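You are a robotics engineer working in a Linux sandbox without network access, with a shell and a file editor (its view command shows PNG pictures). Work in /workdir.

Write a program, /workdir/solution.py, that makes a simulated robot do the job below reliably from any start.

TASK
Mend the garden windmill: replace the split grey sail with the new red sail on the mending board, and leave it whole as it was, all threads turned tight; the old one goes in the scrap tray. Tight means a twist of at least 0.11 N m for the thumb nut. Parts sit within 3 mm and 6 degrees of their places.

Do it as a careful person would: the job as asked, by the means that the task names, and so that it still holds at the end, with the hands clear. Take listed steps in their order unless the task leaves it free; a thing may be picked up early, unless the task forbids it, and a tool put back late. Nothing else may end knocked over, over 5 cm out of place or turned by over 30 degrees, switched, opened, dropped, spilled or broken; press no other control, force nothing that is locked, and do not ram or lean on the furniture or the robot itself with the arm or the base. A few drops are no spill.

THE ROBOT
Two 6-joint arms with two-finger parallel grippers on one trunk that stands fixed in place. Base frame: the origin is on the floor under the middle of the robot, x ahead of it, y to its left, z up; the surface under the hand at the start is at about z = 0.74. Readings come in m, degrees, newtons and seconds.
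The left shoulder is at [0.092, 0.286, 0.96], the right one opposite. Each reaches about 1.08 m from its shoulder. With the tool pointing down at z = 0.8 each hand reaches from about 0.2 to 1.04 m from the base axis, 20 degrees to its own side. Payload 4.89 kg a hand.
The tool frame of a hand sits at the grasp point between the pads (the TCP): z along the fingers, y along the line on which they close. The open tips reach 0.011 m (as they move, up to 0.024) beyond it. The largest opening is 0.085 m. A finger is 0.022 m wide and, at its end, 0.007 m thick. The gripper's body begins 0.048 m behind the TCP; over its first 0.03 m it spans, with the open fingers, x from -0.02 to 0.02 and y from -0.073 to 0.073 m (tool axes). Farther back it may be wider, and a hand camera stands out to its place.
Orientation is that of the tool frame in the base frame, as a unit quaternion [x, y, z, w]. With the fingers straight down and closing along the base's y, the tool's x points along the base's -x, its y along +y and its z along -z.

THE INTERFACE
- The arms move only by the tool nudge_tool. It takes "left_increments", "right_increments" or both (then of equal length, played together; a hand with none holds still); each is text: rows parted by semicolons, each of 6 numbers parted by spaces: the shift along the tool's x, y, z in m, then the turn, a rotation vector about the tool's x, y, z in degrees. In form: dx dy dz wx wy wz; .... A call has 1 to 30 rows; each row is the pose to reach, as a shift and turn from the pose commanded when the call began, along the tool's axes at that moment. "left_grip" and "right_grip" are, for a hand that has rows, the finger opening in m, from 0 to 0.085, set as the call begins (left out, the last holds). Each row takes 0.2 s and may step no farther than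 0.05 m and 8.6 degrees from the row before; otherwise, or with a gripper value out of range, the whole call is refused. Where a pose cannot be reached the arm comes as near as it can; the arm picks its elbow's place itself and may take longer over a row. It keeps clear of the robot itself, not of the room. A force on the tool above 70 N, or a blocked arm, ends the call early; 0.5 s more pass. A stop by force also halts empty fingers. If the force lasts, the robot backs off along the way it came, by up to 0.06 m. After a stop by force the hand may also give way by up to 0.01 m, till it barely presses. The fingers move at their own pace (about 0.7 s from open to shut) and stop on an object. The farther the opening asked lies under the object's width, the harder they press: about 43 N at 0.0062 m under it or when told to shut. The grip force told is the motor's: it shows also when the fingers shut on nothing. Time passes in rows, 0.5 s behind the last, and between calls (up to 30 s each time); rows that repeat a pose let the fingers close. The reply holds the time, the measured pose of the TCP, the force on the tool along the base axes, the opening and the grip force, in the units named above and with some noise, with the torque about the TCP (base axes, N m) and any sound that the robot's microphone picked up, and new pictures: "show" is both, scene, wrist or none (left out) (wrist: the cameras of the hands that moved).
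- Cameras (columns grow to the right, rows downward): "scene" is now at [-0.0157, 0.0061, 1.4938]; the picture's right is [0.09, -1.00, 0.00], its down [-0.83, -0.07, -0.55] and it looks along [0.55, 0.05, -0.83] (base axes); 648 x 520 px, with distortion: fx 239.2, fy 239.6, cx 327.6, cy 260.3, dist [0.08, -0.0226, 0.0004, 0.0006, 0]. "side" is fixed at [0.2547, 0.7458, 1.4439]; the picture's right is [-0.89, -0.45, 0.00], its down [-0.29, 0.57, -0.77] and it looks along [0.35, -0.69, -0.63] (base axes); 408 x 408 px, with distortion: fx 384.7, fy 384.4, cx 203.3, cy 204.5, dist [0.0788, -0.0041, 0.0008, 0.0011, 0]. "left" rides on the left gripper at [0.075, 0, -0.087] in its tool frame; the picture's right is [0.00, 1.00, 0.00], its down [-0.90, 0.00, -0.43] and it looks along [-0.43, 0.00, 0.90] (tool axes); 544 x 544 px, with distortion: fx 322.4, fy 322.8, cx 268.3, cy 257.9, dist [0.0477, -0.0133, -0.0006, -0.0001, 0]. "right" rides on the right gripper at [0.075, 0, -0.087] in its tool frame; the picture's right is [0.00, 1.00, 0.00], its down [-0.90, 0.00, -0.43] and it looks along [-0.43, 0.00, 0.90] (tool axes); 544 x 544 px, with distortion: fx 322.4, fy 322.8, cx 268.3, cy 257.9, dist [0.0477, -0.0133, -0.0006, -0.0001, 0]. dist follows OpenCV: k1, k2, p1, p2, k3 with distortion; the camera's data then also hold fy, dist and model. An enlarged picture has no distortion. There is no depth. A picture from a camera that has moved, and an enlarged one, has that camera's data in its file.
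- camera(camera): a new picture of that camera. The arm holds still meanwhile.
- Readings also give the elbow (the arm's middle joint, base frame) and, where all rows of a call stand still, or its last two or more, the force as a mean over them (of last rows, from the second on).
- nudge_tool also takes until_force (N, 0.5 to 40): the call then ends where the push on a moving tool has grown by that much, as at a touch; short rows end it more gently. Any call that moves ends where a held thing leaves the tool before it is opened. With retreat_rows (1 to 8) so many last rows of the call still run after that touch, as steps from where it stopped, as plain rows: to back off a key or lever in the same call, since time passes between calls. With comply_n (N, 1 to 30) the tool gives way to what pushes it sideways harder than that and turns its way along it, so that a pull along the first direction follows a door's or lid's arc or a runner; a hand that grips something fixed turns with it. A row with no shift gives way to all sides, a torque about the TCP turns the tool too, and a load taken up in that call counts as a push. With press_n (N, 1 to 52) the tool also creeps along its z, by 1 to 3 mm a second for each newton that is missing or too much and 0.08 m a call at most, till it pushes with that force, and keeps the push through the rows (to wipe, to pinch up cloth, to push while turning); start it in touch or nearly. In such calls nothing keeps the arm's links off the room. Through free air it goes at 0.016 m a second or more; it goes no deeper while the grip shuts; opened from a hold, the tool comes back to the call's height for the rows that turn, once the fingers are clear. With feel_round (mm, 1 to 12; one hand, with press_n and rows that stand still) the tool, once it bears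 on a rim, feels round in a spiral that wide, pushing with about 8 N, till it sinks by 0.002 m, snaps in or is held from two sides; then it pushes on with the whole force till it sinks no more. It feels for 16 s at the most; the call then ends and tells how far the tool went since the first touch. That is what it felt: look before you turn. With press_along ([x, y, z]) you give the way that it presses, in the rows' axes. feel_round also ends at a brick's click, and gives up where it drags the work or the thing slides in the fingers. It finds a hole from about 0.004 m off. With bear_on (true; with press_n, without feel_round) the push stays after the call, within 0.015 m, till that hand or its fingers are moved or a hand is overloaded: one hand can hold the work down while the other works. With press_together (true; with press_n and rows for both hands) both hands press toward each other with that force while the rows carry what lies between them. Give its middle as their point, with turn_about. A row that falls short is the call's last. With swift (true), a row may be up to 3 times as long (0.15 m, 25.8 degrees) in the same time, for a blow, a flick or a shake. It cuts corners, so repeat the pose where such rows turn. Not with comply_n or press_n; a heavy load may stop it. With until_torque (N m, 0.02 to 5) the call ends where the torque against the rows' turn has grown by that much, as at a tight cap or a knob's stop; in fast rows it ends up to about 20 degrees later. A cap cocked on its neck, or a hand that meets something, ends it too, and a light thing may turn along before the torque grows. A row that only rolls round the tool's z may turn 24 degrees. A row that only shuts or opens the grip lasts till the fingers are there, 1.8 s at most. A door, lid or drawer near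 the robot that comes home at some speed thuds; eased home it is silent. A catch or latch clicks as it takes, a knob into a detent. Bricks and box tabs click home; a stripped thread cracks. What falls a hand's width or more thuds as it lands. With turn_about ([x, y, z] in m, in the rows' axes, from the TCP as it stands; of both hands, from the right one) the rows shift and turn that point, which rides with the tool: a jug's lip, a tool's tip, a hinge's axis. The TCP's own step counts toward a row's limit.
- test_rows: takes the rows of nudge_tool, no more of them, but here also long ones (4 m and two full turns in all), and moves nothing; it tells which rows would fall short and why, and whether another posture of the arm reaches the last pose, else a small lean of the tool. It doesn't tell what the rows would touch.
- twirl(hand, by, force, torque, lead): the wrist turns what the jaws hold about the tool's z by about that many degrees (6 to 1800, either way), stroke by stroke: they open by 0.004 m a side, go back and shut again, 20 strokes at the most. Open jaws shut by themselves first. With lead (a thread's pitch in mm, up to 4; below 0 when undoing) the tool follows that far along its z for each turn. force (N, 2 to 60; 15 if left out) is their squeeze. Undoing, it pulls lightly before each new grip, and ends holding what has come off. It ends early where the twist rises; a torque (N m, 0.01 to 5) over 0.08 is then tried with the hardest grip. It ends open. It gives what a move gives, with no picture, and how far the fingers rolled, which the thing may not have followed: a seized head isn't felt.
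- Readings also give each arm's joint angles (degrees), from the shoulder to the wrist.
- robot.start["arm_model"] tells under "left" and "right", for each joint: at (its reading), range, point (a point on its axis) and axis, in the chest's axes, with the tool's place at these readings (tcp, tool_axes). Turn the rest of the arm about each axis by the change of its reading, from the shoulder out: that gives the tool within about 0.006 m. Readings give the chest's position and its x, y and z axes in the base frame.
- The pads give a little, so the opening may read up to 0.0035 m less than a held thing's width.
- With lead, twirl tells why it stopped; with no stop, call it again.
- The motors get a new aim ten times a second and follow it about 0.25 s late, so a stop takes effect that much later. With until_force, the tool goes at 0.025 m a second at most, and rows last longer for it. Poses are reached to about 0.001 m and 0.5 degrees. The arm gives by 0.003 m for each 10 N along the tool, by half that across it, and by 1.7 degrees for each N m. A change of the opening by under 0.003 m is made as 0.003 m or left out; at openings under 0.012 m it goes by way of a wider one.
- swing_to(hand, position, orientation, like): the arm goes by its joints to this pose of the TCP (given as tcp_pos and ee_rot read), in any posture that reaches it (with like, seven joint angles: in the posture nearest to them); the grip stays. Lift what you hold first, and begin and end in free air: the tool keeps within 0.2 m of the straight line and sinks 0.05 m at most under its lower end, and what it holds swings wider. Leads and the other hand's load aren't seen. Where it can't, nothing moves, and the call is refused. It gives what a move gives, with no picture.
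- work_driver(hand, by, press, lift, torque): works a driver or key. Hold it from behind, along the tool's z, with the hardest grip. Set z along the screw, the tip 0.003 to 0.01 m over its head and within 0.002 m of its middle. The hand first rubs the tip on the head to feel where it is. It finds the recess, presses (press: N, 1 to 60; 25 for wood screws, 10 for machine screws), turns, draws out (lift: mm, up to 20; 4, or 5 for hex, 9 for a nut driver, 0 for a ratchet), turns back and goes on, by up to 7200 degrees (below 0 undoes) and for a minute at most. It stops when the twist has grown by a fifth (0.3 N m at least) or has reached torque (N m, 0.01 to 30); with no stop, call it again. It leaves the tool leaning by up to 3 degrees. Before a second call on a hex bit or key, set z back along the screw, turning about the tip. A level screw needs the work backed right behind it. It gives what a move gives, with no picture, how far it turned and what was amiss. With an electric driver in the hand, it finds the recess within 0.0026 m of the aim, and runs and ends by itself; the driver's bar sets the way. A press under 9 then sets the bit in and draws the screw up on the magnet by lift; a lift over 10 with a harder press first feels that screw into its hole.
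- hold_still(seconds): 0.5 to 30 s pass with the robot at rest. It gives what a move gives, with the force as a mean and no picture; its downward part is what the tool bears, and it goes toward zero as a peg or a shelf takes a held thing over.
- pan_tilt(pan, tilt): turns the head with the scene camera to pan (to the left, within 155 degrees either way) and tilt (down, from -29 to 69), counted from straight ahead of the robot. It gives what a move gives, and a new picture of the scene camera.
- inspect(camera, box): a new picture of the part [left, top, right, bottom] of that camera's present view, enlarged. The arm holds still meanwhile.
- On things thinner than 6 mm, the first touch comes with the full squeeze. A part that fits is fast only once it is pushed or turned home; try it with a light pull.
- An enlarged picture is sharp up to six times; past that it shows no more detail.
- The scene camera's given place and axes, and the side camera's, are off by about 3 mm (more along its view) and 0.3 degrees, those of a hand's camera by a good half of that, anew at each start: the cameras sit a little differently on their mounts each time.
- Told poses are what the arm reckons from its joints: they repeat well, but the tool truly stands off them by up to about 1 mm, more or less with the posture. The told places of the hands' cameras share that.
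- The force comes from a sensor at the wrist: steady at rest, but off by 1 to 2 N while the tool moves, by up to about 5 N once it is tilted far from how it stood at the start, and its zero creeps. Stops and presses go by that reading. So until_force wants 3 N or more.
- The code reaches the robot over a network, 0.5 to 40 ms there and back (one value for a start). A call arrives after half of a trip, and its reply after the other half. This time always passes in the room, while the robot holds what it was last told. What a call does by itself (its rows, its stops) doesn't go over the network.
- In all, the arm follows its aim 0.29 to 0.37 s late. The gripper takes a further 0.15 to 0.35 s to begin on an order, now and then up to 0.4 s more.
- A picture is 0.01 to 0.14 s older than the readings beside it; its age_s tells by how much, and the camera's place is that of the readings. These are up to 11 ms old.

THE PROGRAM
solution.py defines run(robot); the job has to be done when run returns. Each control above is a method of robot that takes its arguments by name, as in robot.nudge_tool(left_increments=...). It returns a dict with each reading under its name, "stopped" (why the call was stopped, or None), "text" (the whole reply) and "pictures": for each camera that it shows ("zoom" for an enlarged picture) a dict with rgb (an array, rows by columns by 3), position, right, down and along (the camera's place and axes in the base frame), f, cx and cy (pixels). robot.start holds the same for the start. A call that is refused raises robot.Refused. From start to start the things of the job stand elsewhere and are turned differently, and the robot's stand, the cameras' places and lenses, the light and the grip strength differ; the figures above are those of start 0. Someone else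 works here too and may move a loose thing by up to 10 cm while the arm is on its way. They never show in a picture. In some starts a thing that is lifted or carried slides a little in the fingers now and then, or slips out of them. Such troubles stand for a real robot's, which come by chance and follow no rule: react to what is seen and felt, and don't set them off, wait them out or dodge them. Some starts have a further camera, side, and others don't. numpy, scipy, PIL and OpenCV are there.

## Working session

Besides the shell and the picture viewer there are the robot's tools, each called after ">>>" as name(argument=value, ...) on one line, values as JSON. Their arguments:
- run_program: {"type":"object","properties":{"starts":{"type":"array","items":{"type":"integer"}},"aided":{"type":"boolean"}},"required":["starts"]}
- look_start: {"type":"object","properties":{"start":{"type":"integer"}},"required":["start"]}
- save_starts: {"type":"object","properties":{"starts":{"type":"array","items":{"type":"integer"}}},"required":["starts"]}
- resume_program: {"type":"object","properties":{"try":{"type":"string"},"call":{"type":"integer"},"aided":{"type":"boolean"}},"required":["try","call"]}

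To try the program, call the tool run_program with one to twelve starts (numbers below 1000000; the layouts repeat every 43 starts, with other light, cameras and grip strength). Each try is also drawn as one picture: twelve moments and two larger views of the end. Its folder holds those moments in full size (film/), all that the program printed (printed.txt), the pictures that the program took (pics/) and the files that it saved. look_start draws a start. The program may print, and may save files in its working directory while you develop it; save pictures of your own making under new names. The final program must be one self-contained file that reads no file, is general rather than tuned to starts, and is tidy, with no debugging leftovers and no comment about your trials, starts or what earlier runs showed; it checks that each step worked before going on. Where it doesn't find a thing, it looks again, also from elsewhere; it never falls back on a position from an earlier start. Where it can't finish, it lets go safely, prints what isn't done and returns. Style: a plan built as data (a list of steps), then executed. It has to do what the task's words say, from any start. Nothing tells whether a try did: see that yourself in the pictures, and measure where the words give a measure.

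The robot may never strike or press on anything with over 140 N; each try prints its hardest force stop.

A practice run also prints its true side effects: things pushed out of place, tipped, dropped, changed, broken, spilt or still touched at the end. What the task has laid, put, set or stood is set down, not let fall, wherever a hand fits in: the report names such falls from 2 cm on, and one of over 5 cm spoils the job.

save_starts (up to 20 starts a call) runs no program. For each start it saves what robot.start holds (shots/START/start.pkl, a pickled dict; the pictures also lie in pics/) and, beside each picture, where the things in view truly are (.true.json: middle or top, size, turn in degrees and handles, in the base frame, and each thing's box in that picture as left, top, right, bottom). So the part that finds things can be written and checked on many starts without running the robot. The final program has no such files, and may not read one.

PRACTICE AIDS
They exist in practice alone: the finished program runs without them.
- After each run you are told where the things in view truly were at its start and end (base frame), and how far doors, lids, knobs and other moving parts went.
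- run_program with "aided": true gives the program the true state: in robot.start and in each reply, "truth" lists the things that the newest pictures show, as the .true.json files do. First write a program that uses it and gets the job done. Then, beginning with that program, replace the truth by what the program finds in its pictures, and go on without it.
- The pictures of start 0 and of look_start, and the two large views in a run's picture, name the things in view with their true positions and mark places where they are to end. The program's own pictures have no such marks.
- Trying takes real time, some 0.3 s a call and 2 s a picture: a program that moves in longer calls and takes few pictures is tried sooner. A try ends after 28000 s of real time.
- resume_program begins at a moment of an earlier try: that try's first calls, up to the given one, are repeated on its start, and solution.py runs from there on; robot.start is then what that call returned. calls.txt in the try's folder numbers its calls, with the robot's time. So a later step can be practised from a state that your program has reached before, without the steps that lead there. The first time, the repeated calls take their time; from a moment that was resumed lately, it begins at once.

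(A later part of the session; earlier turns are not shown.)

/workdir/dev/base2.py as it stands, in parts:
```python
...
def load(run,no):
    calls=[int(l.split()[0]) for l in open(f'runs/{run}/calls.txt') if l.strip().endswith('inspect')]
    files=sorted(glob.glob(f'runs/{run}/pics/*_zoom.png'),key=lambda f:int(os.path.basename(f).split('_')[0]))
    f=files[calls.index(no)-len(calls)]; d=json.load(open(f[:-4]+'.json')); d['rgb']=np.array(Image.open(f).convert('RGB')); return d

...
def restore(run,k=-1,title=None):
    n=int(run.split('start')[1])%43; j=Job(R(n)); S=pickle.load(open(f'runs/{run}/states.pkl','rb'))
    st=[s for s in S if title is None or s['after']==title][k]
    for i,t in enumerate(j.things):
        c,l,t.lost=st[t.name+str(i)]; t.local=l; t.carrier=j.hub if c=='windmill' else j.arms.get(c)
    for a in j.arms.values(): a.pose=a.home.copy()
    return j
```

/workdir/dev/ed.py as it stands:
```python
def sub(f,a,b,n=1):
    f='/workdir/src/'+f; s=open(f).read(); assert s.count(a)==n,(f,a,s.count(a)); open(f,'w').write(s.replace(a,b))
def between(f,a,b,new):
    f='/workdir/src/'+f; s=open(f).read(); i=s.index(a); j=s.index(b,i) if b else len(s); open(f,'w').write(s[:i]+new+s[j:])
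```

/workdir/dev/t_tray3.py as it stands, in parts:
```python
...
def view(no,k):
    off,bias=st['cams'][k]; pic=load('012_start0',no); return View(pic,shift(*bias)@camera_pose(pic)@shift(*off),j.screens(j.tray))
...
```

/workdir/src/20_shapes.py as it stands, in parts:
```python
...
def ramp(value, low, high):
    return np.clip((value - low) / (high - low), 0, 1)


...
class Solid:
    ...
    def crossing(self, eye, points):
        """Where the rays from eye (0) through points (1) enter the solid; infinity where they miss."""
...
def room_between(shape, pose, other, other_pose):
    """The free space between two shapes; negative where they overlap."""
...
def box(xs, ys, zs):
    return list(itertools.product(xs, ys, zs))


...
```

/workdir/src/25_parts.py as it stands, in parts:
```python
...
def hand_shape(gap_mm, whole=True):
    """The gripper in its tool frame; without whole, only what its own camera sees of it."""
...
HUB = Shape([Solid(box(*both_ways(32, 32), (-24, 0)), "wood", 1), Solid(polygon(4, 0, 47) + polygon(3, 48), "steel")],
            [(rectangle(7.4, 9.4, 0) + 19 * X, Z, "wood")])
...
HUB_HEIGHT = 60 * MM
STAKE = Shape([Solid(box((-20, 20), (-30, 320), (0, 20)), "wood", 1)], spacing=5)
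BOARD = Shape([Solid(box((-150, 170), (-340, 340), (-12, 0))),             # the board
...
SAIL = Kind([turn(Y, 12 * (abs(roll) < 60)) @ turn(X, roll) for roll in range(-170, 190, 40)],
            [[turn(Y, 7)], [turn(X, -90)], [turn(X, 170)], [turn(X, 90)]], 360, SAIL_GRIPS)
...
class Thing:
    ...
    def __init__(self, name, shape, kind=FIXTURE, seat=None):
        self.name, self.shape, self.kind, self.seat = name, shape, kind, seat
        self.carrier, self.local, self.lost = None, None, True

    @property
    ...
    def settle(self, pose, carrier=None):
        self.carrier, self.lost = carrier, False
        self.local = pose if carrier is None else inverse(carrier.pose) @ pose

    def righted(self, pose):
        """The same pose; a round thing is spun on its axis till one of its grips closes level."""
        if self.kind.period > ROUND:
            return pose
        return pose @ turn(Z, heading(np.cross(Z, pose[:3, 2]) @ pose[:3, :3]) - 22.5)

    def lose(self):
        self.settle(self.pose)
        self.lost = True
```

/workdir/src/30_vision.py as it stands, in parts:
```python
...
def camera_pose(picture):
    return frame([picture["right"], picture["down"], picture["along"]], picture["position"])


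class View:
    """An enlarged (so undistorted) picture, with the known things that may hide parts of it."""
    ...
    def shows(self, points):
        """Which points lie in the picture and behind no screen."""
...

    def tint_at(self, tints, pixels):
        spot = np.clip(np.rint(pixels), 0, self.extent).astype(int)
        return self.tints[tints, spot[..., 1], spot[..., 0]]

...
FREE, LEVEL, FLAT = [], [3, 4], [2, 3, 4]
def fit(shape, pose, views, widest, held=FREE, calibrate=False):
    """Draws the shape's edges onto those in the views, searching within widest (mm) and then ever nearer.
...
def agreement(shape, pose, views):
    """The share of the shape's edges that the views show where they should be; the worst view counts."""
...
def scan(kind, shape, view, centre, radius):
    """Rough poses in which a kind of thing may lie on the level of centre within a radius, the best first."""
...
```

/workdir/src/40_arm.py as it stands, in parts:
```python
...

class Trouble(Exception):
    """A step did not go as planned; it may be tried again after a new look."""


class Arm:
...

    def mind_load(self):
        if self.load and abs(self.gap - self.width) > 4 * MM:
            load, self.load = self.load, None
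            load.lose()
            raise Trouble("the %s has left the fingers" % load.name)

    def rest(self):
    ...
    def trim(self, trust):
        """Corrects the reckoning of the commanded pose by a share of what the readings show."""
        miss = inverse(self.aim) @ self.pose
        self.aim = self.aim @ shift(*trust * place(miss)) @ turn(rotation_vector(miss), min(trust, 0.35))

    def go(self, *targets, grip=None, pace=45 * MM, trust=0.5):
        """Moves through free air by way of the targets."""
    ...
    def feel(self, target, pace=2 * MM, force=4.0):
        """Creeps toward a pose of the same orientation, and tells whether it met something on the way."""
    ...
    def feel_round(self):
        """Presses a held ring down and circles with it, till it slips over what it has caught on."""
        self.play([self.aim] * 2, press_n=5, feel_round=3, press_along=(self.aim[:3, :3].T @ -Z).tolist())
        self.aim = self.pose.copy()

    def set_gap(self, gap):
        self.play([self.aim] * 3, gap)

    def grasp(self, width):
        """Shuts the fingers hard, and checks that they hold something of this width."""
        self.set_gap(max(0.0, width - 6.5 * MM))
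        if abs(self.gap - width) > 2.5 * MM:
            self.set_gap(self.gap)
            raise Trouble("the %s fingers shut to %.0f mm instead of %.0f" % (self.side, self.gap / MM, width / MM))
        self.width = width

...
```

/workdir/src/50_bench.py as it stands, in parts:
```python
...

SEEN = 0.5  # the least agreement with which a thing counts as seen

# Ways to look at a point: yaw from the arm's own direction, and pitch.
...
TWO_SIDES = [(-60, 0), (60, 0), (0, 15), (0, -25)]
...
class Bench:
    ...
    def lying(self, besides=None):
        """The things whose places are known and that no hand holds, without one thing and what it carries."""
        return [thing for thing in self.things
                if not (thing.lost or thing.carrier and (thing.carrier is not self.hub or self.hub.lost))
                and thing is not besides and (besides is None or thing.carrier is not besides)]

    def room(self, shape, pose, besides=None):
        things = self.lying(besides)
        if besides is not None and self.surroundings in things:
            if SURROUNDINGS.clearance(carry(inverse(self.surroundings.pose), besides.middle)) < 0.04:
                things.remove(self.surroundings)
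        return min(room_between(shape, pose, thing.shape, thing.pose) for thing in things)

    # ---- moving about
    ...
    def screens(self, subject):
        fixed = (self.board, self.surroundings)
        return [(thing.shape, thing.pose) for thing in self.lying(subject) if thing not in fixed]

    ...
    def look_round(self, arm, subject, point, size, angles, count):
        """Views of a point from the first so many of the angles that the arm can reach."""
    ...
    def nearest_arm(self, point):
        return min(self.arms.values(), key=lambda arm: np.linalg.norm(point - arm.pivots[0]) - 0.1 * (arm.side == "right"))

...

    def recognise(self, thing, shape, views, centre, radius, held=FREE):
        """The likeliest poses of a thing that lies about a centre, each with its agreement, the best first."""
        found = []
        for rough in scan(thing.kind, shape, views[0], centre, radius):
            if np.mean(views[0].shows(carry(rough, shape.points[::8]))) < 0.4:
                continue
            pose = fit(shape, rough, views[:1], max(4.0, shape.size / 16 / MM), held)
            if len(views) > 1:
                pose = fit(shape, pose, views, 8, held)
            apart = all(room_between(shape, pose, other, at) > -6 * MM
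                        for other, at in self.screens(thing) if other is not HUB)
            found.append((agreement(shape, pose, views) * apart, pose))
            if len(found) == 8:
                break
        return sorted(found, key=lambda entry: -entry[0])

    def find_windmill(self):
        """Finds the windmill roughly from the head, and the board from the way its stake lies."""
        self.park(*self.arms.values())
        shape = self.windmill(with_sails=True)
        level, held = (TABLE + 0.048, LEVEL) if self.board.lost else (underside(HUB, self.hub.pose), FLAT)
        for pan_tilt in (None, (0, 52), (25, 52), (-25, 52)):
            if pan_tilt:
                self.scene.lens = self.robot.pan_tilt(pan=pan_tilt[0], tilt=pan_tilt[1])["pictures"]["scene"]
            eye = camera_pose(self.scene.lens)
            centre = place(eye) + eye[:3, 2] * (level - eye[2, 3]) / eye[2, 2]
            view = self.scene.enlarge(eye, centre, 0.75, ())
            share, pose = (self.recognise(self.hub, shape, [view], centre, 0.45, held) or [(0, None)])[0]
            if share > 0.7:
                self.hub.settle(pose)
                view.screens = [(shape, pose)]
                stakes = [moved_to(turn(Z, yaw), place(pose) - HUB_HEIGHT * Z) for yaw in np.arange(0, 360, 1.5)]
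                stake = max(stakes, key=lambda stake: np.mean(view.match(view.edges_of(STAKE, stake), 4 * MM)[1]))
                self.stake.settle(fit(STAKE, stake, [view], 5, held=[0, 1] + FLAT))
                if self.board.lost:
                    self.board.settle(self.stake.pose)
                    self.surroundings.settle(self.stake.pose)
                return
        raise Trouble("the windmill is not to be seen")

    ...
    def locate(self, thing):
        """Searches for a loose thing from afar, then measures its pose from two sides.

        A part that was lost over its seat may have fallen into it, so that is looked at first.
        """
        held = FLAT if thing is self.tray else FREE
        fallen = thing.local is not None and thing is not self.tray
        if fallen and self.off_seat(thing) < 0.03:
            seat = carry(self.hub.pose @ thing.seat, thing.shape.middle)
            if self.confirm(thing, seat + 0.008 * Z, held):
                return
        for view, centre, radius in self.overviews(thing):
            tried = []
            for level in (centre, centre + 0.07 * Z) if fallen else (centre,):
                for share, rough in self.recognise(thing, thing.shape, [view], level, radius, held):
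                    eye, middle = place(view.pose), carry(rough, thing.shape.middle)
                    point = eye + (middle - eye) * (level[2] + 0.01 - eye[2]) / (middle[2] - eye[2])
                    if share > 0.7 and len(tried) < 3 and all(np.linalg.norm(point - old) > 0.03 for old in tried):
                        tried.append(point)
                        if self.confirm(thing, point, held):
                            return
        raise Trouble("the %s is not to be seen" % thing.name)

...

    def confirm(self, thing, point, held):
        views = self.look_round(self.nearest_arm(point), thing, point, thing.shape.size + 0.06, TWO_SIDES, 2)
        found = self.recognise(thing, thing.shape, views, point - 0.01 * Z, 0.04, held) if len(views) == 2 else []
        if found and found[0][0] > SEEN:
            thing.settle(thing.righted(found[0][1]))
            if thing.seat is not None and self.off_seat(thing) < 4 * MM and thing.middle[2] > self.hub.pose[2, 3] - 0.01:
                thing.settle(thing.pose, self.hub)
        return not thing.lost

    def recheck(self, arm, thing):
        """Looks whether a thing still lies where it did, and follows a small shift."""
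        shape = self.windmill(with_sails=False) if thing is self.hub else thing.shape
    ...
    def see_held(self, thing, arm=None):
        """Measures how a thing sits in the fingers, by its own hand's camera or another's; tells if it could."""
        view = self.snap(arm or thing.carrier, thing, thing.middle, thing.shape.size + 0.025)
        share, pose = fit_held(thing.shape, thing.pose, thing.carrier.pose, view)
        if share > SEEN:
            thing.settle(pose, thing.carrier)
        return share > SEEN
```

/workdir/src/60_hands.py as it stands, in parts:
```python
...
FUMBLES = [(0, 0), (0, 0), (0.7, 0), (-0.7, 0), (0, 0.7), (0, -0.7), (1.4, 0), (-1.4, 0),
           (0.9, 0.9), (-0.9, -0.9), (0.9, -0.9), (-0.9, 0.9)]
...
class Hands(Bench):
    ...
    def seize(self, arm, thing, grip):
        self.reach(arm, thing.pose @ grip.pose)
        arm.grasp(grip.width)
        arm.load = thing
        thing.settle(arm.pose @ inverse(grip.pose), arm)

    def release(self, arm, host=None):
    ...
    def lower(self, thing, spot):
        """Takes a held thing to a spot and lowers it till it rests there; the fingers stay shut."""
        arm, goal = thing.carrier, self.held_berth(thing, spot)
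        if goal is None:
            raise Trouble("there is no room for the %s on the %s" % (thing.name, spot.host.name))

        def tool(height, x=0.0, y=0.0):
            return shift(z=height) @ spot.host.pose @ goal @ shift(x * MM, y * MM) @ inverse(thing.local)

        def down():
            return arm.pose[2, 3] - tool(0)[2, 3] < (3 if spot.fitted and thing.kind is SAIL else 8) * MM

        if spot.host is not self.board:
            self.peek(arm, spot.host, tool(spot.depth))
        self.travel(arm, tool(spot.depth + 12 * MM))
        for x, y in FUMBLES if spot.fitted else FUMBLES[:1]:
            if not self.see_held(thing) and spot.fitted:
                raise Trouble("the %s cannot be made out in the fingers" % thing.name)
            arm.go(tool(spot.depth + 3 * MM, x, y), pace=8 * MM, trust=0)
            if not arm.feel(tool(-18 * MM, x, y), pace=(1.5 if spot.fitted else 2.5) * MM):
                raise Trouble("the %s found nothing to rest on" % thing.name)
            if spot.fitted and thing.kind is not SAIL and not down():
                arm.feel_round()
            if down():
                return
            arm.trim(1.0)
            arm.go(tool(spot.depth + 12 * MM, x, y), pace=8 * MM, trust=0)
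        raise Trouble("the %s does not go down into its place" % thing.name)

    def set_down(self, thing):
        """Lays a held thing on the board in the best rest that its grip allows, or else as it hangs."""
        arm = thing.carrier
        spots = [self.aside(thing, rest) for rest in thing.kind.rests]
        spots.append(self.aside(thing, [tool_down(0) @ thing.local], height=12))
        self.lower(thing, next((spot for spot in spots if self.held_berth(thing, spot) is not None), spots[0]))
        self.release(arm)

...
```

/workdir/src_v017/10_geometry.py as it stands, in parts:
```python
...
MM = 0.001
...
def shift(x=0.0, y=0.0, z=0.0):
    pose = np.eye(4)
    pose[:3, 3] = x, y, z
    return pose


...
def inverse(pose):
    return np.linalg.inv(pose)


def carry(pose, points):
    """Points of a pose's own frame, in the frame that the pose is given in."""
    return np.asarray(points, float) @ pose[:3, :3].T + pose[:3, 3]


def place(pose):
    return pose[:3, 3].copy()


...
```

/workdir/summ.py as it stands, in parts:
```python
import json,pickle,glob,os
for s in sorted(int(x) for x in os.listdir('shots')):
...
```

```bash
cd /workdir && cat dev/t5.py; echo ------; cat dev/replay.py; echo -----; cat dev/tail.py; echo ----; cat dev/summ.py; ls dev runs runs/021
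```

```text
exec(open('dev/base2.py').read())
j=restore(sys.argv[1],0,'fit the new sail'); th=j.parts['new sail']; th.settle(th.pose)
print(place(j.board.pose), heading(j.board.pose[:3,0]), underside(th.shape,th.pose), j.room(th.shape,th.pose,th))
for a in j.arms.values():
    rows=[]
    for g in j.sound_grips(th,th.pose):
        T=th.pose@g.pose; room=min(j.room(s,at,th) for s,at in ((shut(g),T),*((opened(g),backed(T,b)) for b in (0,.02,.045))))
        rows.append((room,g,j.grip_cost(a,th,th.pose,g),lean(T)))
    rows.sort(key=lambda r:-r[0])
    for r in rows[:10]: print(a.side,'%.1f'%(r[0]*1e3),desc(r[1]),'cost %.1f lean %.0f'%r[2:])
print(mock_take(j,th,j.seat(th),'right'))
------
exec(open('dev/base2.py').read())
import re
SH={'thumb nut':NUT,'green bead':BEAD,'yellow disc':DISC,'split grey sail':GREY_SAIL,'new red sail':RED_SAIL}
def samples(run):
    L=open(f'runs/{run}/log.txt').read().split('\n'); cams=pickle.load(open(f'runs/{run}/states.pkl','rb'))[-1]['cams']
    st=pickle.load(open('shots/0/start.pkl','rb')); mount=Arm(R(0),'left').mount
    gap={'l':85,'r':85}; side='l'; no=None; hub=None; last={}
    for l in L:
        m=re.match(r'\s+#\d+ t\d+ \S+ (.) .* g ([\d.]+) j6',l)
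        if m: side=m[1]; gap[side]=float(m[2])
        m=re.match(r'\s+agree ([\d.]+) \[(\d+)\]',l)
        if m: no=int(m[2])
        m=re.match(r'\s+SET (.*) <- (\S+) \[([^\]]*)\] \[([^\]]*)\] err (\[[^\]]*\])?',l)
        if m:
            P=np.eye(4); P[:3,:3]=Rotation.from_euler('ZYX',np.array(m[4].split(),float),degrees=True).as_matrix(); mid=np.array(m[3].split(),float)*MM
            if m[1]=='windmill': hub=moved_to(P,mid+0.012*Z)
            if m[1] in SH:
                sh=SH[m[1]]; P[:3,3]=mid-P[:3,:3]@sh.middle
                if m[2] in('recheck','see_held','measure','reach_nut') and m[5]:
                    yield dict(run=run,no=no,name=m[1],fn=m[2],shape=sh,pose=P,err=np.array(m[5][1:-1].split(),float),gap=gap[side],cam=cams[1+(side=='r')],hub=hub,mount=mount)
def view_of(s):
    pic=load(s['run'],s['no']); eye=camera_pose(pic); tool=shift(*s['cam'][1])@eye@inverse(s['mount'])
    v=View(pic,shift(*s['cam'][1])@eye@shift(*s['cam'][0]),[(hand_shape(round(s['gap']),False),tool),(HUB,s['hub'])]); v.rgb=pic['rgb']; v.tool=tool; return v
-----


# ======== dev harness
import pickle, time, sys, os, traceback
np.set_printoptions(precision=2, suppress=True, linewidth=200)
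_LOG = open("log.txt", "w"); _S = dict(n=0, truth={}, clock=0.0, t0=time.time(), k=0, pics=[])
def _log(*a): print(*a, file=_LOG); _LOG.flush()
_NAMES = {"thumb nut": "thumb nut", "green bead": "green spacer bead", "yellow disc": "yellow face disc", "split grey sail": "split grey sail",
          "new red sail": "red sail", "scrap tray": "scrap tray", "windmill": "windmill hub"}
class _Proxy:
    def __init__(s, robot): s.r = robot; s.start = robot.start; s.Refused = robot.Refused
    def __getattr__(s, name):
        def call(**k):
            rep = getattr(s.r, name)(**k); _S["n"] += 1
            if rep.get("truth"): _S["truth"] = rep["truth"]
            if name == "inspect":
                _S["pics"].append(rep["pictures"]["zoom"]); return rep
            _S["clock"] = rep.get("clock", _S["clock"])
            side = "left" if "left_increments" in k else "right" if "right_increments" in k else _S.get("side", "left"); _S["side"] = side
            rows = k.get(side + "_increments", "").count(";") + 1
            opt = {a.replace(side + "_", ""): np.round(b, 4).tolist() for a, b in k.items() if not a.endswith("increments")}
            _log("  #%d t%.0f %s %s r%d" % (_S["n"], _S["clock"], name[:5], side[0], rows), opt or "", "p", np.array(rep[side + "_tcp_pos"]) * 1e3, "f", np.array(rep.get(side + "_mean force", rep[side + "_ft_force"])),
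                 "mz", rep[side + "_moment"][2], "g", round(rep[side + "_finger_gap"] * 1e3, 1), "j6", rep[side + "_joint angles"][-1], "STOP " + rep["stopped"].replace("the force on the tool changed by as much as was asked; the commanded pose now lies on the row's line, as far along as the tool got", "touch")[15:110] if rep["stopped"] else "",
                 [(a, b) for a, b in rep.items() if "sound" in a or "heard" in a] or "")
            if "feel_round" in k: _log("   TEXT", " | ".join(l for l in rep["text"].split("\n") if not l.startswith(("left_", "right_", "clock", "chest", "head"))))
            return rep
        return call
_vinit = View.__init__
def _vi(s, picture, *a): _vinit(s, picture, *a); s.rgb = picture["rgb"]; s.no = _S["n"]; s.best = -1
View.__init__ = _vi
_agree = agreement
def agreement(shape, pose, views):
    a = _agree(shape, pose, views); _S["last"] = a
    for v in views:
        if a > v.best or getattr(v, "shape", None) is not shape:
            v.k = getattr(v, "k", 0) + (getattr(v, "shape", shape) is not shape); v.best = a; v.shape = shape
            im = v.rgb.copy(); p, _, _, o = v.edges_of(shape, pose)
            for u, oo in zip(v.project(p)[0], o): cv2.circle(im, tuple(int(x * 16) for x in u), 16, (0, 255, 255) if oo else (0, 80, 255), -1, cv2.LINE_AA, 4)
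            cv2.putText(im, "%d %.2f" % (v.no, a), (4, 40), 0, 0.8, (255, 0, 255), 2)
            cv2.imwrite("fit_%03d_%d.jpg" % (v.no, v.k), im[:, :, ::-1])
    _log("     agree %.2f %s <- %s" % (a, [v.no for v in views], sys._getframe(1).f_code.co_name))
    return a
_settle = Thing.settle
def _st(s, pose, carrier=None):
    old = None if s.local is None else s.pose
    _settle(s, pose, carrier)
    if _S["n"] and s.name in _NAMES:
        mid = place(s.pose) - 0.012 * Z if s.name == "windmill" else s.middle
        T = [np.array(t["centre"]) for t in _S["truth"] if t["name"] == _NAMES[s.name]]
        err = min((mid - t for t in T), key=np.linalg.norm) * 1e3 if T else ""
        _log("    SET", s.name, "<-", sys._getframe(1).f_code.co_name, mid * 1e3, Rotation.from_matrix(s.pose[:3, :3]).as_euler("ZYX", degrees=True).round(1), "err", err,
             "d", "" if old is None else (place(s.pose) - place(old)) * 1e3, "" if not isinstance(carrier, Arm) else "inhand %s %s" % (place(s.local) * 1e3, rotation_vector(turn(Y, 180) @ s.local).round(1)))
Thing.settle = _st
def _wrap(entry):
    title, step, *d = entry
    def f(job, *a):
        _log("STEP", title, "call", _S["n"], "clock", _S["clock"], "real %.0f" % (time.time() - _S["t0"]))
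        try: return step(job, *a)
        except Exception as e: _log("TROUBLE", repr(e), "" if isinstance(e, Trouble) else traceback.format_exc()); raise
        finally:
            state = {t.name + str(i): (getattr(t.carrier, "side", getattr(t.carrier, "name", None)), t.local, t.lost) for i, t in enumerate(job.things)}
            state["cams"] = [(c.offset, c.bias) for c in (job.scene, job.arms["left"].camera, job.arms["right"].camera)]
            state["widths"] = [a.width for a in job.arms.values()]; state["call"] = _S["n"]; state["after"] = title
            _S.setdefault("states", []).append(state); pickle.dump(_S["states"], open("states.pkl", "wb"))
    return (title, f, *d)
PLAN[:] = [_wrap(e) for e in PLAN]
_run = run
def run(robot):
    if "RESUME" in globals():
        st = RESUME; _S["n"] = st["call"]; init = Job.__init__
        robot.start["pictures"] = {n: robot.camera(camera=n)["pictures"][n] for n in ("scene", "left", "right")}
        robot.start.setdefault("arm_model", st["arm_model"]); _S["n"] += 3
        def again(job, r):
            init(job, r)
            for c, (o, b) in zip((job.scene, job.arms["left"].camera, job.arms["right"].camera), st["cams"]): c.offset, c.bias = np.array(o), np.array(b)
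            for a, w in zip(job.arms.values(), st["widths"]): a.note(r.start); a.aim = a.pose.copy(); a.width = w
            for i, t in enumerate(job.things):
                c, l, t.lost = st[t.name + str(i)]; t.local = None if l is None else np.array(l)
                t.carrier = job.hub if c == "windmill" else job.arms.get(c)
                if c in job.arms: job.arms[c].load = t
        Job.__init__ = again
        del PLAN[:[e[0] for e in PLAN].index(st["after"]) + 1]
    if "UNTIL" in globals(): del PLAN[[e[0] for e in PLAN].index(UNTIL) + 1:]
    _run(_Proxy(robot))
    _log("END clock", _S["clock"], "real %.0f" % (time.time() - _S["t0"]))
----
"""summ.py RUNPREFIX : anomalies per run"""
import sys,glob,re,numpy as np
for d in sorted(glob.glob(f'/workdir/runs/{sys.argv[1]}*/log.txt')):
    L=open(d).read().split('\n'); out=[]; step=''; ag=1; low=[]; tw=''
    for i,l in enumerate(L):
        if l.startswith('STEP'): step=l[5:].split(' call')[0]
        m=re.match(r'\s+agree ([\d.]+) \[(.*)\] <- (\S+)',l)
        if m:
            ag=max(ag,float(m[1])) if L[i-1].lstrip().startswith('agree') and m[2] in L[i-1] else float(m[1])
            if not (L[i+1].lstrip().startswith('agree') and m[2] in L[i+1]) and ag<0.65 and m[3]!='recognise': low.append('%s@%s=%.2f'%(m[3][:8],m[2],ag))
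        n=re.match(r'\s+#(\d+)',l)
        if n: no=n[1]
        if l.startswith('TROUBLE'): out.append('#%s [%s] %s'%(no,step[:22],l[16:120]))
        m=re.match(r'\s+SET (.*) <- (\S+) .* err \[([^\]]*)\] d (\[[^\]]*\])?',l)
        if m and m[2] in('see_held','recheck','confirm','calibrate','mount','reach_nut'):
            e=np.array(m[3].split(),float); dd=np.array(m[4][1:-1].split(),float) if m[4] else np.zeros(3)
            if np.linalg.norm(e[:2])>2.2 or abs(e[2])>4: out.append('#%s err %s %s %s'%(no,m[1],m[2],e))
            elif np.linalg.norm(dd)>3 and m[2] not in('calibrate','confirm'): out.append('#%s moved %s %s %s'%(no,m[1],m[2],dd))
        if 'feel_round' in l: out.append('#%s spiral'%no)
        if step.startswith('fit the new') and 'touch' in l: out.append('#%s sail touch'%no)
        if step.startswith('turn the thumb') and "'grip'" in l and 'mz' in L[i-1]: tw=re.search(r'mz (\S+)',L[i-1])[1]
    print(d.split('/')[-2],[l for l in L if l.startswith('END')],'twist',tw,'LOW',' '.join(low[:8])); print('   '+'; '.join(out[:int(sys.argv[2]) if len(sys.argv)>2 else 14]))
dev:
base.py
base2.py
e1.py
e2.py
e3.py
e4.py
e5.py
ed.py
g1.py
handfit.py
lib.py
mont.py
names.py
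poses.pkl
poses.py
reach_rows.pkl
replay.py
shapefit.py
show.py
summ.py
t4.py
t5.py
t6.py
t7.py
t8.py
t_ag.py
t_all.py
t_all2.py
t_drop.py
t_first.py
t_held.py
t_plan.py
t_scan.py
t_tray.py
t_tray2.py
t_tray3.py
t_w.py
tail.py
x_drop.py
x_off.py
x_pull.py
x_reach.py
x_tries.py

runs:
004_start0
005_start0
006_start0
007_start0
008_start0
008_start13
008_start23
008_start39
009_start0
010_start0
011_start0
012_start0
013_start0
014_start0
015_start0
016_start1
016_start13
016_start16
016_start23
016_start39
016_start4
017_start47
017_start49
017_start50
017_start64
017_start69
017_start76
017_start79
017_start80
017_start81
017_start84
018_start103
018_start104
018_start106
018_start110
018_start113
018_start126
018_start128
018_start50
018_start84
018_start91
018_start96
018_start98
019_start0
019_start1
020_start128
021_start100
021_start101
021_start105
021_start84
021_start88
021_start89
021_start92
021_start94
021_start95
021_start97ls: cannot access 'runs/021': No such file or directory
```

```bash
cd /workdir && python3 dev/summ.py 021 | cut -c1-220 | head -120
```

```text
021_start100 ['END clock 651.6 real 857'] twist 0.19 LOW 
   #89 [set the green bead asi] 'the green bead has left the fingers') ; #127 [set the yellow disc as] 'the yellow disc has left the fingers') ; #173 [put the split sail in ] 'the split grey sail has left the fingers') ;
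021_start101 ['END clock 779.8 real 1005'] twist 0.18 LOW recheck@305=0.53
   #72 [set the thumb nut asid] 'the thumb nut has left the fingers') ; #127 [set the yellow disc as] 'the yellow disc has left the fingers') ; #143 [set the yellow disc as] 'the left fingers shut to 50 mm instead of 54'
021_start105 ['END clock 1072.0 real 1675'] twist 0.0 LOW recheck@362=0.41 recheck@370=0.63 reach_nu@370=0.33 recheck@474=0.41
   #89 [set the green bead asi] 'the green bead has left the fingers') ; #178 sail touch; #216 spiral; #233 [start the thumb nut on] 'the thumb nut has left the fingers') ; #259 err thumb nut see_held [-0.11 -0.38 -4.34]
021_start84 ['END clock 806.7 real 1092'] twist 0.17 LOW recheck@228=0.62
   #72 [set the thumb nut asid] 'the thumb nut has left the fingers') ; #110 [set the green bead asi] 'the green bead has left the fingers') ; #208 [fit the new sail] 'the new red sail has left the fingers') ; #229 moved
021_start88 ['END clock 590.2 real 729'] twist  LOW 
   #89 [set the green bead asi] 'the green bead has left the fingers') ; #180 [fit the new sail] 'the new red sail has left the fingers') ; #212 sail touch; #227 [put the yellow disc ba] 'the yellow disc has left the fin
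021_start89 ['END clock 802.7 real 1099'] twist  LOW recheck@235=0.64
   #129 [put the split sail in ] 'the split grey sail has left the fingers') ; #173 [fit the new sail] 'the new red sail has left the fingers') ; #182 [fit the new sail] 'no hand can take hold of the new red sail') ; #19
021_start92 ['END clock 551.9 real 710'] twist  LOW recheck@117=0.24 recheck@135=0.12 recheck@168=0.22 recheck@205=0.23
   #72 [set the thumb nut asid] 'the thumb nut has left the fingers') ; #113 err thumb nut confirm [ 108.9  -368.32  -12.46]; #116 [set the thumb nut asid] 'the thumb nut is no longer where it was') ; #131 err thumb nut 
021_start94 ['END clock 703.4 real 926'] twist 0.2 LOW 
   #89 [set the green bead asi] 'the green bead has left the fingers') ; #127 [set the yellow disc as] 'the yellow disc has left the fingers') ; #199 sail touch; #219 spiral; #234 [put the green bead bac] 'the green bead
021_start95 ['END clock 545.8 real 662'] twist  LOW 
   #115 err scrap tray confirm [ 1.49 -2.12 -0.5 ]; #127 err scrap tray recheck [ 1.49 -1.7  -0.5 ]; #155 moved new red sail see_held [-3.19 -0.35 -0.01]; #158 sail touch; #176 [put the yellow disc ba] 'the yellow disc h
021_start97 ['END clock 752.4 real 937'] twist 0.17 LOW recheck@118=0.06
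   #106 [set the yellow disc as] 'the yellow disc has left the fingers') ; #117 [set the yellow disc as] 'the yellow disc is no longer where it was') ; #134 [set the yellow disc as] 'the left fingers shut to 51 mm instea
```

```bash
cd /workdir && cp -r src src_v021 && cat > /tmp/p1.py <<'EOF'
exec(open('/workdir/dev/ed.py').read())
# 1 grip check
sub('40_arm.py','''class Trouble(Exception):''','''SQUEEZE = 6.5 * MM  # how far under a thing's width the fingers are told to shut


class Trouble(Exception):''')
sub('40_arm.py','''    def mind_load(self):
        if self.load and abs(self.gap - self.width) > 4 * MM:
''','''    def holds(self, width):
        """Whether the fingers, told to squeeze something of this width, are kept apart by it."""
        return max(0.0, width - SQUEEZE) + 1.3 * MM < self.gap < width + 3 * MM

    def mind_load(self):
        if self.load and not self.holds(self.width):
''')
sub('40_arm.py','''            load.lose()
            raise Trouble("the %s has left''','''            load.lose()
            load.fell = True
            raise Trouble("the %s has left''')
sub('40_arm.py','''        self.set_gap(max(0.0, width - 6.5 * MM))
        if abs(self.gap - width) > 2.5 * MM:
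''','''        self.set_gap(max(0.0, width - SQUEEZE))
        if not self.holds(width):
''')
sub('25_parts.py','''        self.carrier, self.local, self.lost = None, None, True
''','''        self.carrier, self.local = None, None
        self.lost, self.fell = True, False
''')
sub('25_parts.py','box((-20, 20), (-30, 320), (0, 20))','box((-20, 20), (-30, 320), (0, 20))')
sub('60_hands.py','''        arm.load = thing
        thing.settle(arm.pose @ inverse(grip.pose), arm)
''','''        arm.load, thing.fell = thing, False
        thing.settle(arm.pose @ inverse(grip.pose), arm)
''')
# 2 lower
between('60_hands.py','''        for x, y in FUMBLES if spot.fitted''','''    def set_down(self''','''        pace, beyond = (1.5 * MM, 9 * MM) if spot.fitted else (2.5 * MM, 18 * MM)
        for x, y in FUMBLES if spot.fitted else FUMBLES[:1]:
            if not self.see_held(thing) and spot.fitted:
                break
            arm.go(tool(spot.depth + 3 * MM, x, y), pace=8 * MM, trust=0)
            if not arm.feel(tool(-beyond, x, y), pace=pace):
                break
            if spot.fitted and thing.kind is not SAIL and not down():
                arm.feel_round()
            if down():
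                return
            arm.trim(1.0)
            arm.go(tool(spot.depth + 12 * MM, x, y), pace=8 * MM, trust=0)
        if spot.fitted:
            arm.go(tool(spot.depth + 12 * MM), pace=8 * MM)
            self.set_down(thing)
            thing.lose()
        raise Trouble("the %s does not come to rest in its place" % thing.name)

''')
# 3/4 recognise
sub('30_vision.py','''    def tint_at(self''','''    def share_shown(self, shape, pose):
        return float(np.mean(self.shows(carry(pose, shape.points[::4]))))

    def tint_at(self''')
sub('50_bench.py','''        return min(room_between(shape, pose, thing.shape, thing.pose) for thing in things)
''','''        return min((room_between(shape, pose, thing.shape, thing.pose) for thing in things), default=math.inf)
''')
between('50_bench.py','''    def recognise(self''','''    def find_windmill''','''    def on_top(self, thing, view, point, level):
        """Where a thing would be that a view shows at a point: 10 mm above a level or what is known to stand there."""
        eye = place(view.pose)
        for other in self.lying(thing):
            if other is not self.surroundings:
                start, end = carry(inverse(other.pose), [eye, point])
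                reach = min(solid.crossing(start, end[None])[0] for solid in other.shape.solids)
                level = max(level, eye[2] + reach * (point - eye)[2])
        return eye + (point - eye) * (level + 0.01 - eye[2]) / (point - eye)[2]

    def recognise(self, thing, shape, views, centre, radius, held=FREE):
        """The likeliest poses of a thing that lies about a centre, each with its agreement, the best first."""
        tried, found = [], []
        for pose in scan(thing.kind, shape, views[0], centre, radius):
            middle = carry(pose, shape.middle)
            if len(tried) == 18 or sum(np.linalg.norm(middle - other) < shape.size / 2 for other in tried) >= 8:
                continue
            if held is FREE and views[0].share_shown(shape, pose) < 0.4:
                pose = shift(*self.on_top(thing, views[0], middle, centre[2]) - middle) @ pose
            if views[0].share_shown(shape, pose) < 0.4:
                continue
            tried.append(middle)
            pose = fit(shape, pose, views[:1], max(4.0, shape.size / 16 / MM), held)
            if len(views) > 1:
                pose = fit(shape, pose, views, 8, held)
            if all(view.share_shown(shape, pose) > 0.3 for view in views) and all(
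                    room_between(shape, pose, other, at) > -6 * MM for other, at in self.screens(thing) if other is not HUB):
                found.append((agreement(shape, pose, views), pose))
        return sorted(found, key=lambda entry: -entry[0])

''')
sub('50_bench.py','''                    eye, middle = place(view.pose), carry(rough, thing.shape.middle)
                    point = eye + (middle - eye) * (level[2] + 0.01 - eye[2]) / (middle[2] - eye[2])
''','''                    point = self.on_top(thing, view, carry(rough, thing.shape.middle), level[2])
''')
between('50_bench.py','''    def confirm(self''','''            if thing.seat is not None and self.off_seat''','''    def confirm(self, thing, point, held):
        """Looks for a thing at a point from two sides. Of poses that agree alike, one that rests on something counts."""
        def merit(entry):
            return entry[0] - 0.16 * ramp(abs(self.room(thing.shape, entry[1], thing)), 1 * MM, 3 * MM)

        views = self.look_round(self.nearest_arm(point), thing, point, thing.shape.size + 0.06, TWO_SIDES, 2)
        found = self.recognise(thing, thing.shape, views, point - 0.01 * Z, 0.04, held) if len(views) == 2 else []
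        found = [entry for entry in found if entry[0] > FOUND]
        if found:
            thing.settle(thing.righted(max(found, key=merit)[1]))
''')
sub('50_bench.py','''SEEN = 0.5  # the least agreement with which a thing counts as seen
''','''SEEN, FOUND = 0.5, 0.68  # the least agreement for a thing where it is expected, and for one that is searched for
''')
sub('50_bench.py','if share > 0.7 and len(tried)','if share > FOUND and len(tried)')
sub('50_bench.py','            if share > 0.7:\n','            if share > FOUND:\n')
EOF
python3 /tmp/p1.py && python3 build.py && cat dev/lib.py | head -20; grep -n "STEP\|TROUBLE\|FORCED\|confirm" runs/021_start92/log.txt | cut -c1-200 | head -40; grep -n "recognise" runs/021_start92/log.txt | awk '{print $4,$5}' | uniq -c | head -30
```

```text
import glob,pickle,sys,os,time
sys.path.insert(0,'/workdir/dev')
for f in sorted(glob.glob('/workdir/src/*.py')):
    exec(compile(open(f).read(),f,'exec'))
from show import sheet
np.set_printoptions(precision=2,suppress=True,linewidth=200)
def overlay(view,rgb,items,up=2):
    im=cv2.resize(rgb,None,fx=up,fy=up,interpolation=cv2.INTER_CUBIC).copy()
    for shape,pose in items:
        p,a,t,o=view.edges_of(shape,pose)
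        for u,oo in zip(view.project(p)[0],o):
            cv2.circle(im,tuple(int(round(x*16)) for x in ((u+0.5)*up-0.5)),24,(0,255,255) if oo else (0,80,255),-1,cv2.LINE_AA,4)
    return im
1:STEP find the windmill call 0 clock 0.0 real 0
13:STEP calibrate the left camera call 3 clock 5.5 real 13
19:STEP calibrate the right camera call 9 clock 21.7 real 27
26:STEP undo the thumb nut call 17 clock 39.0 real 44
85:STEP set the thumb nut aside call 68 clock 154.0 real 208
91:FORCED DROP thumb nut [646.1 238.9 909.5]
93:TROUBLE Trouble('the thumb nut has left the fingers') 
98:STEP set the thumb nut aside call 76 clock 163.0 real 218
246:    SET thumb nut <- confirm [714.9  -82.32 765.54] [ 3.5  0.5 89.6] err [ 108.9  -368.32  -12.46] d [  67.98 -313.21 -116.21] 
252:TROUBLE Trouble('the thumb nut is no longer where it was') 
257:STEP set the thumb nut aside call 121 clock 293.3 real 370
296:    SET thumb nut <- confirm [632.19  99.91 823.36] [112.3  39.8  70.1] err [  26.19 -186.09   45.36] d [-88.95 168.85  55.63] 
302:TROUBLE Trouble('the thumb nut is no longer where it was') 
307:STEP set the thumb nut aside call 139 clock 344.8 real 424
401:    SET thumb nut <- confirm [697.24  61.11 763.47] [178.1  36.7  95.4] err [  91.24 -224.89  -14.53] d [ 71.06 -42.55 -57.  ] 
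407:TROUBLE Trouble('the thumb nut is no longer where it was') 
412:STEP set the thumb nut aside call 172 clock 441.6 real 565
524:    SET thumb nut <- confirm [660.95  60.12 837.23] [108.1  38.9  68.9] err [  54.95 -225.88   59.23] d [-42.56   3.21  70.7 ] 
530:TROUBLE Trouble('the thumb nut is no longer where it was') 
      8 [3] <-
      8 [78] <-
      8 [80, 82]
      8 [78] <-
      8 [84, 86]
     16 [87] <-
      8 [89, 91]
     16 [93] <-
      8 [95, 97]
      8 [99] <-
      8 [101, 103]
      8 [99] <-
      8 [105, 107]
      8 [110] <-
      8 [112, 114]
      8 [123] <-
      8 [125, 127]
      8 [123] <-
      8 [130, 132]
      8 [141] <-
      8 [143, 145]
      8 [141] <-
      8 [146] <-
      8 [148, 150]
      8 [152, 154]
      8 [156, 158]
      8 [146] <-
      8 [160] <-
      8 [163, 165]
      8 [174] <-
```

```bash
cd /workdir && cat > dev/t9.py <<'EOF'
"""t9.py RUN TITLE K part 'views;views' x y z(true mm)"""
exec(open('dev/base2.py').read())
run,title,k,part,groups=sys.argv[1:6]; true=np.array(sys.argv[6:9],float)*MM
j=restore(run,int(k),title); th=j.parts[part]; th.lose()
cams=pickle.load(open(f'runs/{run}/states.pkl','rb'))[-1]['cams']
mount=j.arms['left'].mount
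def view(no):
    pic=load(run,no); eye=camera_pose(pic); scr=j.screens(th)
    c=cams[0] if eye[2,3]>1.4 else cams[1 if eye[1,3]>-0.05 else 2]
    if eye[2,3]<1.4: scr=scr+[(hand_shape(85,False),shift(*c[1])@eye@inverse(mount))]
    return View(pic,shift(*c[1])@eye@shift(*c[0]),scr)
g=place(j.board.pose)
for grp in groups.split(';'):
    vs=[view(int(n)) for n in grp.split(',')]; t=time.time()
    if len(vs)==1:
        for lv in (0,0.07):
            c=np.r_[th.middle[:2],g[2]+lv]; F=j.recognise(th,th.shape,vs,c,0.2)
            print(grp,lv,'%.1fs'%(time.time()-t),['%.2f %s'%(s,((j.on_top(th,vs[0],carry(p,th.shape.middle),c[2])-true)*1e3).round()) for s,p in F[:5]])
    else:
        F=j.recognise(th,th.shape,vs,np.r_[true[:2]+(0.008,-0.005),g[2]] if len(sys.argv)<10 else np.array(sys.argv[9:12],float)*MM,0.04)
        print(grp,'%.1fs'%(time.time()-t),['%.2f %s up%.1f room %.1f'%(s,((carry(p,th.shape.middle)-true)*1e3).round(1),p[2,2],j.room(th.shape,p,th)*1e3) for s,p in F[:5]])
EOF
python3 dev/t9.py 021_start92 "set the thumb nut aside" 0 nut "78;87;93;80,82;89,91;95,97" 606 286 778
python3 dev/t9.py 021_start92 "set the thumb nut aside" 0 nut "112,114" 606 286 778 715 -82 752
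python3 dev/t9.py 021_start92 "set the thumb nut aside" 0 nut "130,132" 606 286 778 632 100 822
grep -n "TROUBLE\|FORCED\|<- confirm \[" runs/021_start105/log.txt | cut -c1-200 | head; grep -n "recognise" runs/021_start105/log.txt | awk '{print $4,$5}' | uniq -c | head -30
```

```text
78 0 2.3s ['0.90 [-4. -3.  3.]', '0.82 [ -32. -138.    7.]', '0.77 [ -32. -138.    6.]', '0.74 [ -32. -138.    7.]', '0.73 [ -32. -139.    6.]']
78 0.07 4.4s ['0.83 [-48. -25.  54.]', '0.83 [-49. -24.  54.]', '0.79 [-48. -25.  54.]', '0.76 [-49. -24.  54.]', '0.76 [-49. -24.  54.]']
87 0 4.0s ['0.97 [ 1. -2.  3.]', '0.92 [ 1. -1.  3.]', '0.92 [ 1. -1.  3.]', '0.89 [225.  -1. -16.]', '0.88 [232.   3. -16.]']
87 0.07 7.9s ['1.00 [-46. -24.  54.]', '0.99 [-46. -24.  54.]', '0.98 [-46. -24.  54.]', '0.94 [-44. -21.  54.]', '0.92 [167. -19.  54.]']
93 0 1.9s ['0.98 [-1.  1.  3.]', '0.98 [-0.  0.  3.]', '0.98 [-0.  1.  3.]', '0.60 [-27. -78. -16.]', '0.59 [ 31.  81. -16.]']
93 0.07 3.3s ['0.87 [ 7. -9. 54.]', '0.67 [ 7. -9. 54.]', '0.67 [ 7. -9. 54.]', '0.66 [ 35. -47.  54.]', '0.60 [ 7. -8. 54.]']
80,82 0.0s []
89,91 1.2s ['0.96 [-0.3 -0.1 -0. ] up1.0 room -2.2', '0.96 [-0.3 -0.1 -0. ] up1.0 room -2.3', '0.96 [-0.3 -0.1 -0. ] up1.0 room -2.2', '0.28 [-25.3 -31.2 -18.3] up-0.0 room -6.0', '0.27 [-4.1 -2.   3.6] up0.0 room -5.1']
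95,97 1.1s ['0.84 [-0.2  0.1  0.2] up1.0 room -2.0', '0.83 [-0.2  0.1  0.2] up1.0 room -2.0', '0.83 [-0.2  0.1  0.2] up1.0 room -2.0', '0.01 [ 35.  -18.7 -20.4] up-0.2 room -5.9', '0.01 [ 35.  -21.  -20.9] up-0.2 room -5.9']
112,114 1.4s ['0.56 [ 109.5 -370.4   -7.8] up0.1 room 3.7', '0.55 [ 111.6 -370.3  -10.7] up0.1 room 0.4', '0.54 [  88.3 -380.2  -15.1] up-0.0 room -3.7', '0.53 [ 122.7 -340.8   -5.5] up0.0 room 5.2', '0.52 [  78.3 -381.   -10.1] up0.1 room 0.3']
130,132 1.3s ['0.52 [  22.3 -194.2   52.1] up-0.3 room 11.8', '0.50 [  23.6 -193.    54.6] up0.1 room 14.7', '0.47 [  24.9 -190.2   50.9] up-0.1 room 10.5', '0.43 [  21.8 -187.1   52.2] up0.2 room 11.5', '0.43 [  46.7 -206.5   54.5] up0.2 room 10.0']
116:FORCED DROP green bead [524.5 198.7 892.8]
118:TROUBLE Trouble('the green bead has left the fingers') 
143:    SET green bead <- confirm [523.63 200.25 758.81] [-161.6    0.4    1. ] err [-0.37  0.25 -0.19] d [   0.28    1.18 -114.26] 
220:    SET scrap tray <- confirm [ 700.13 -226.46  765.58] [90. -0. -0.] err [ 0.13 -1.46 -0.42] d  
271:    SET new red sail <- confirm [ 529.6  -292.13  759.  ] [-46.9  14.5 -10.8] err [-0.4  -0.13  0.  ] d  
380:FORCED DROP thumb nut [610.1  20.8 909.7]
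382:TROUBLE Trouble('the thumb nut has left the fingers') 
418:    SET thumb nut <- confirm [705.72 193.33 756.87] [ 8.6 -0.5 -0.7] err [-0.28  0.33 -3.13] d [  95.93  172.53 -133.46] 
541:TROUBLE Trouble('the nut does not get tight') 
551:TROUBLE Trouble('the windmill is no longer where it was') 
      8 [3] <-
      8 [95] <-
      8 [97, 99]
      8 [133] <-
      8 [135, 137]
      8 [160] <-
      8 [162, 164]
      8 [240, 242]
      8 [244] <-
      8 [246, 248]
      8 [368] <-
      8 [377, 379]
```

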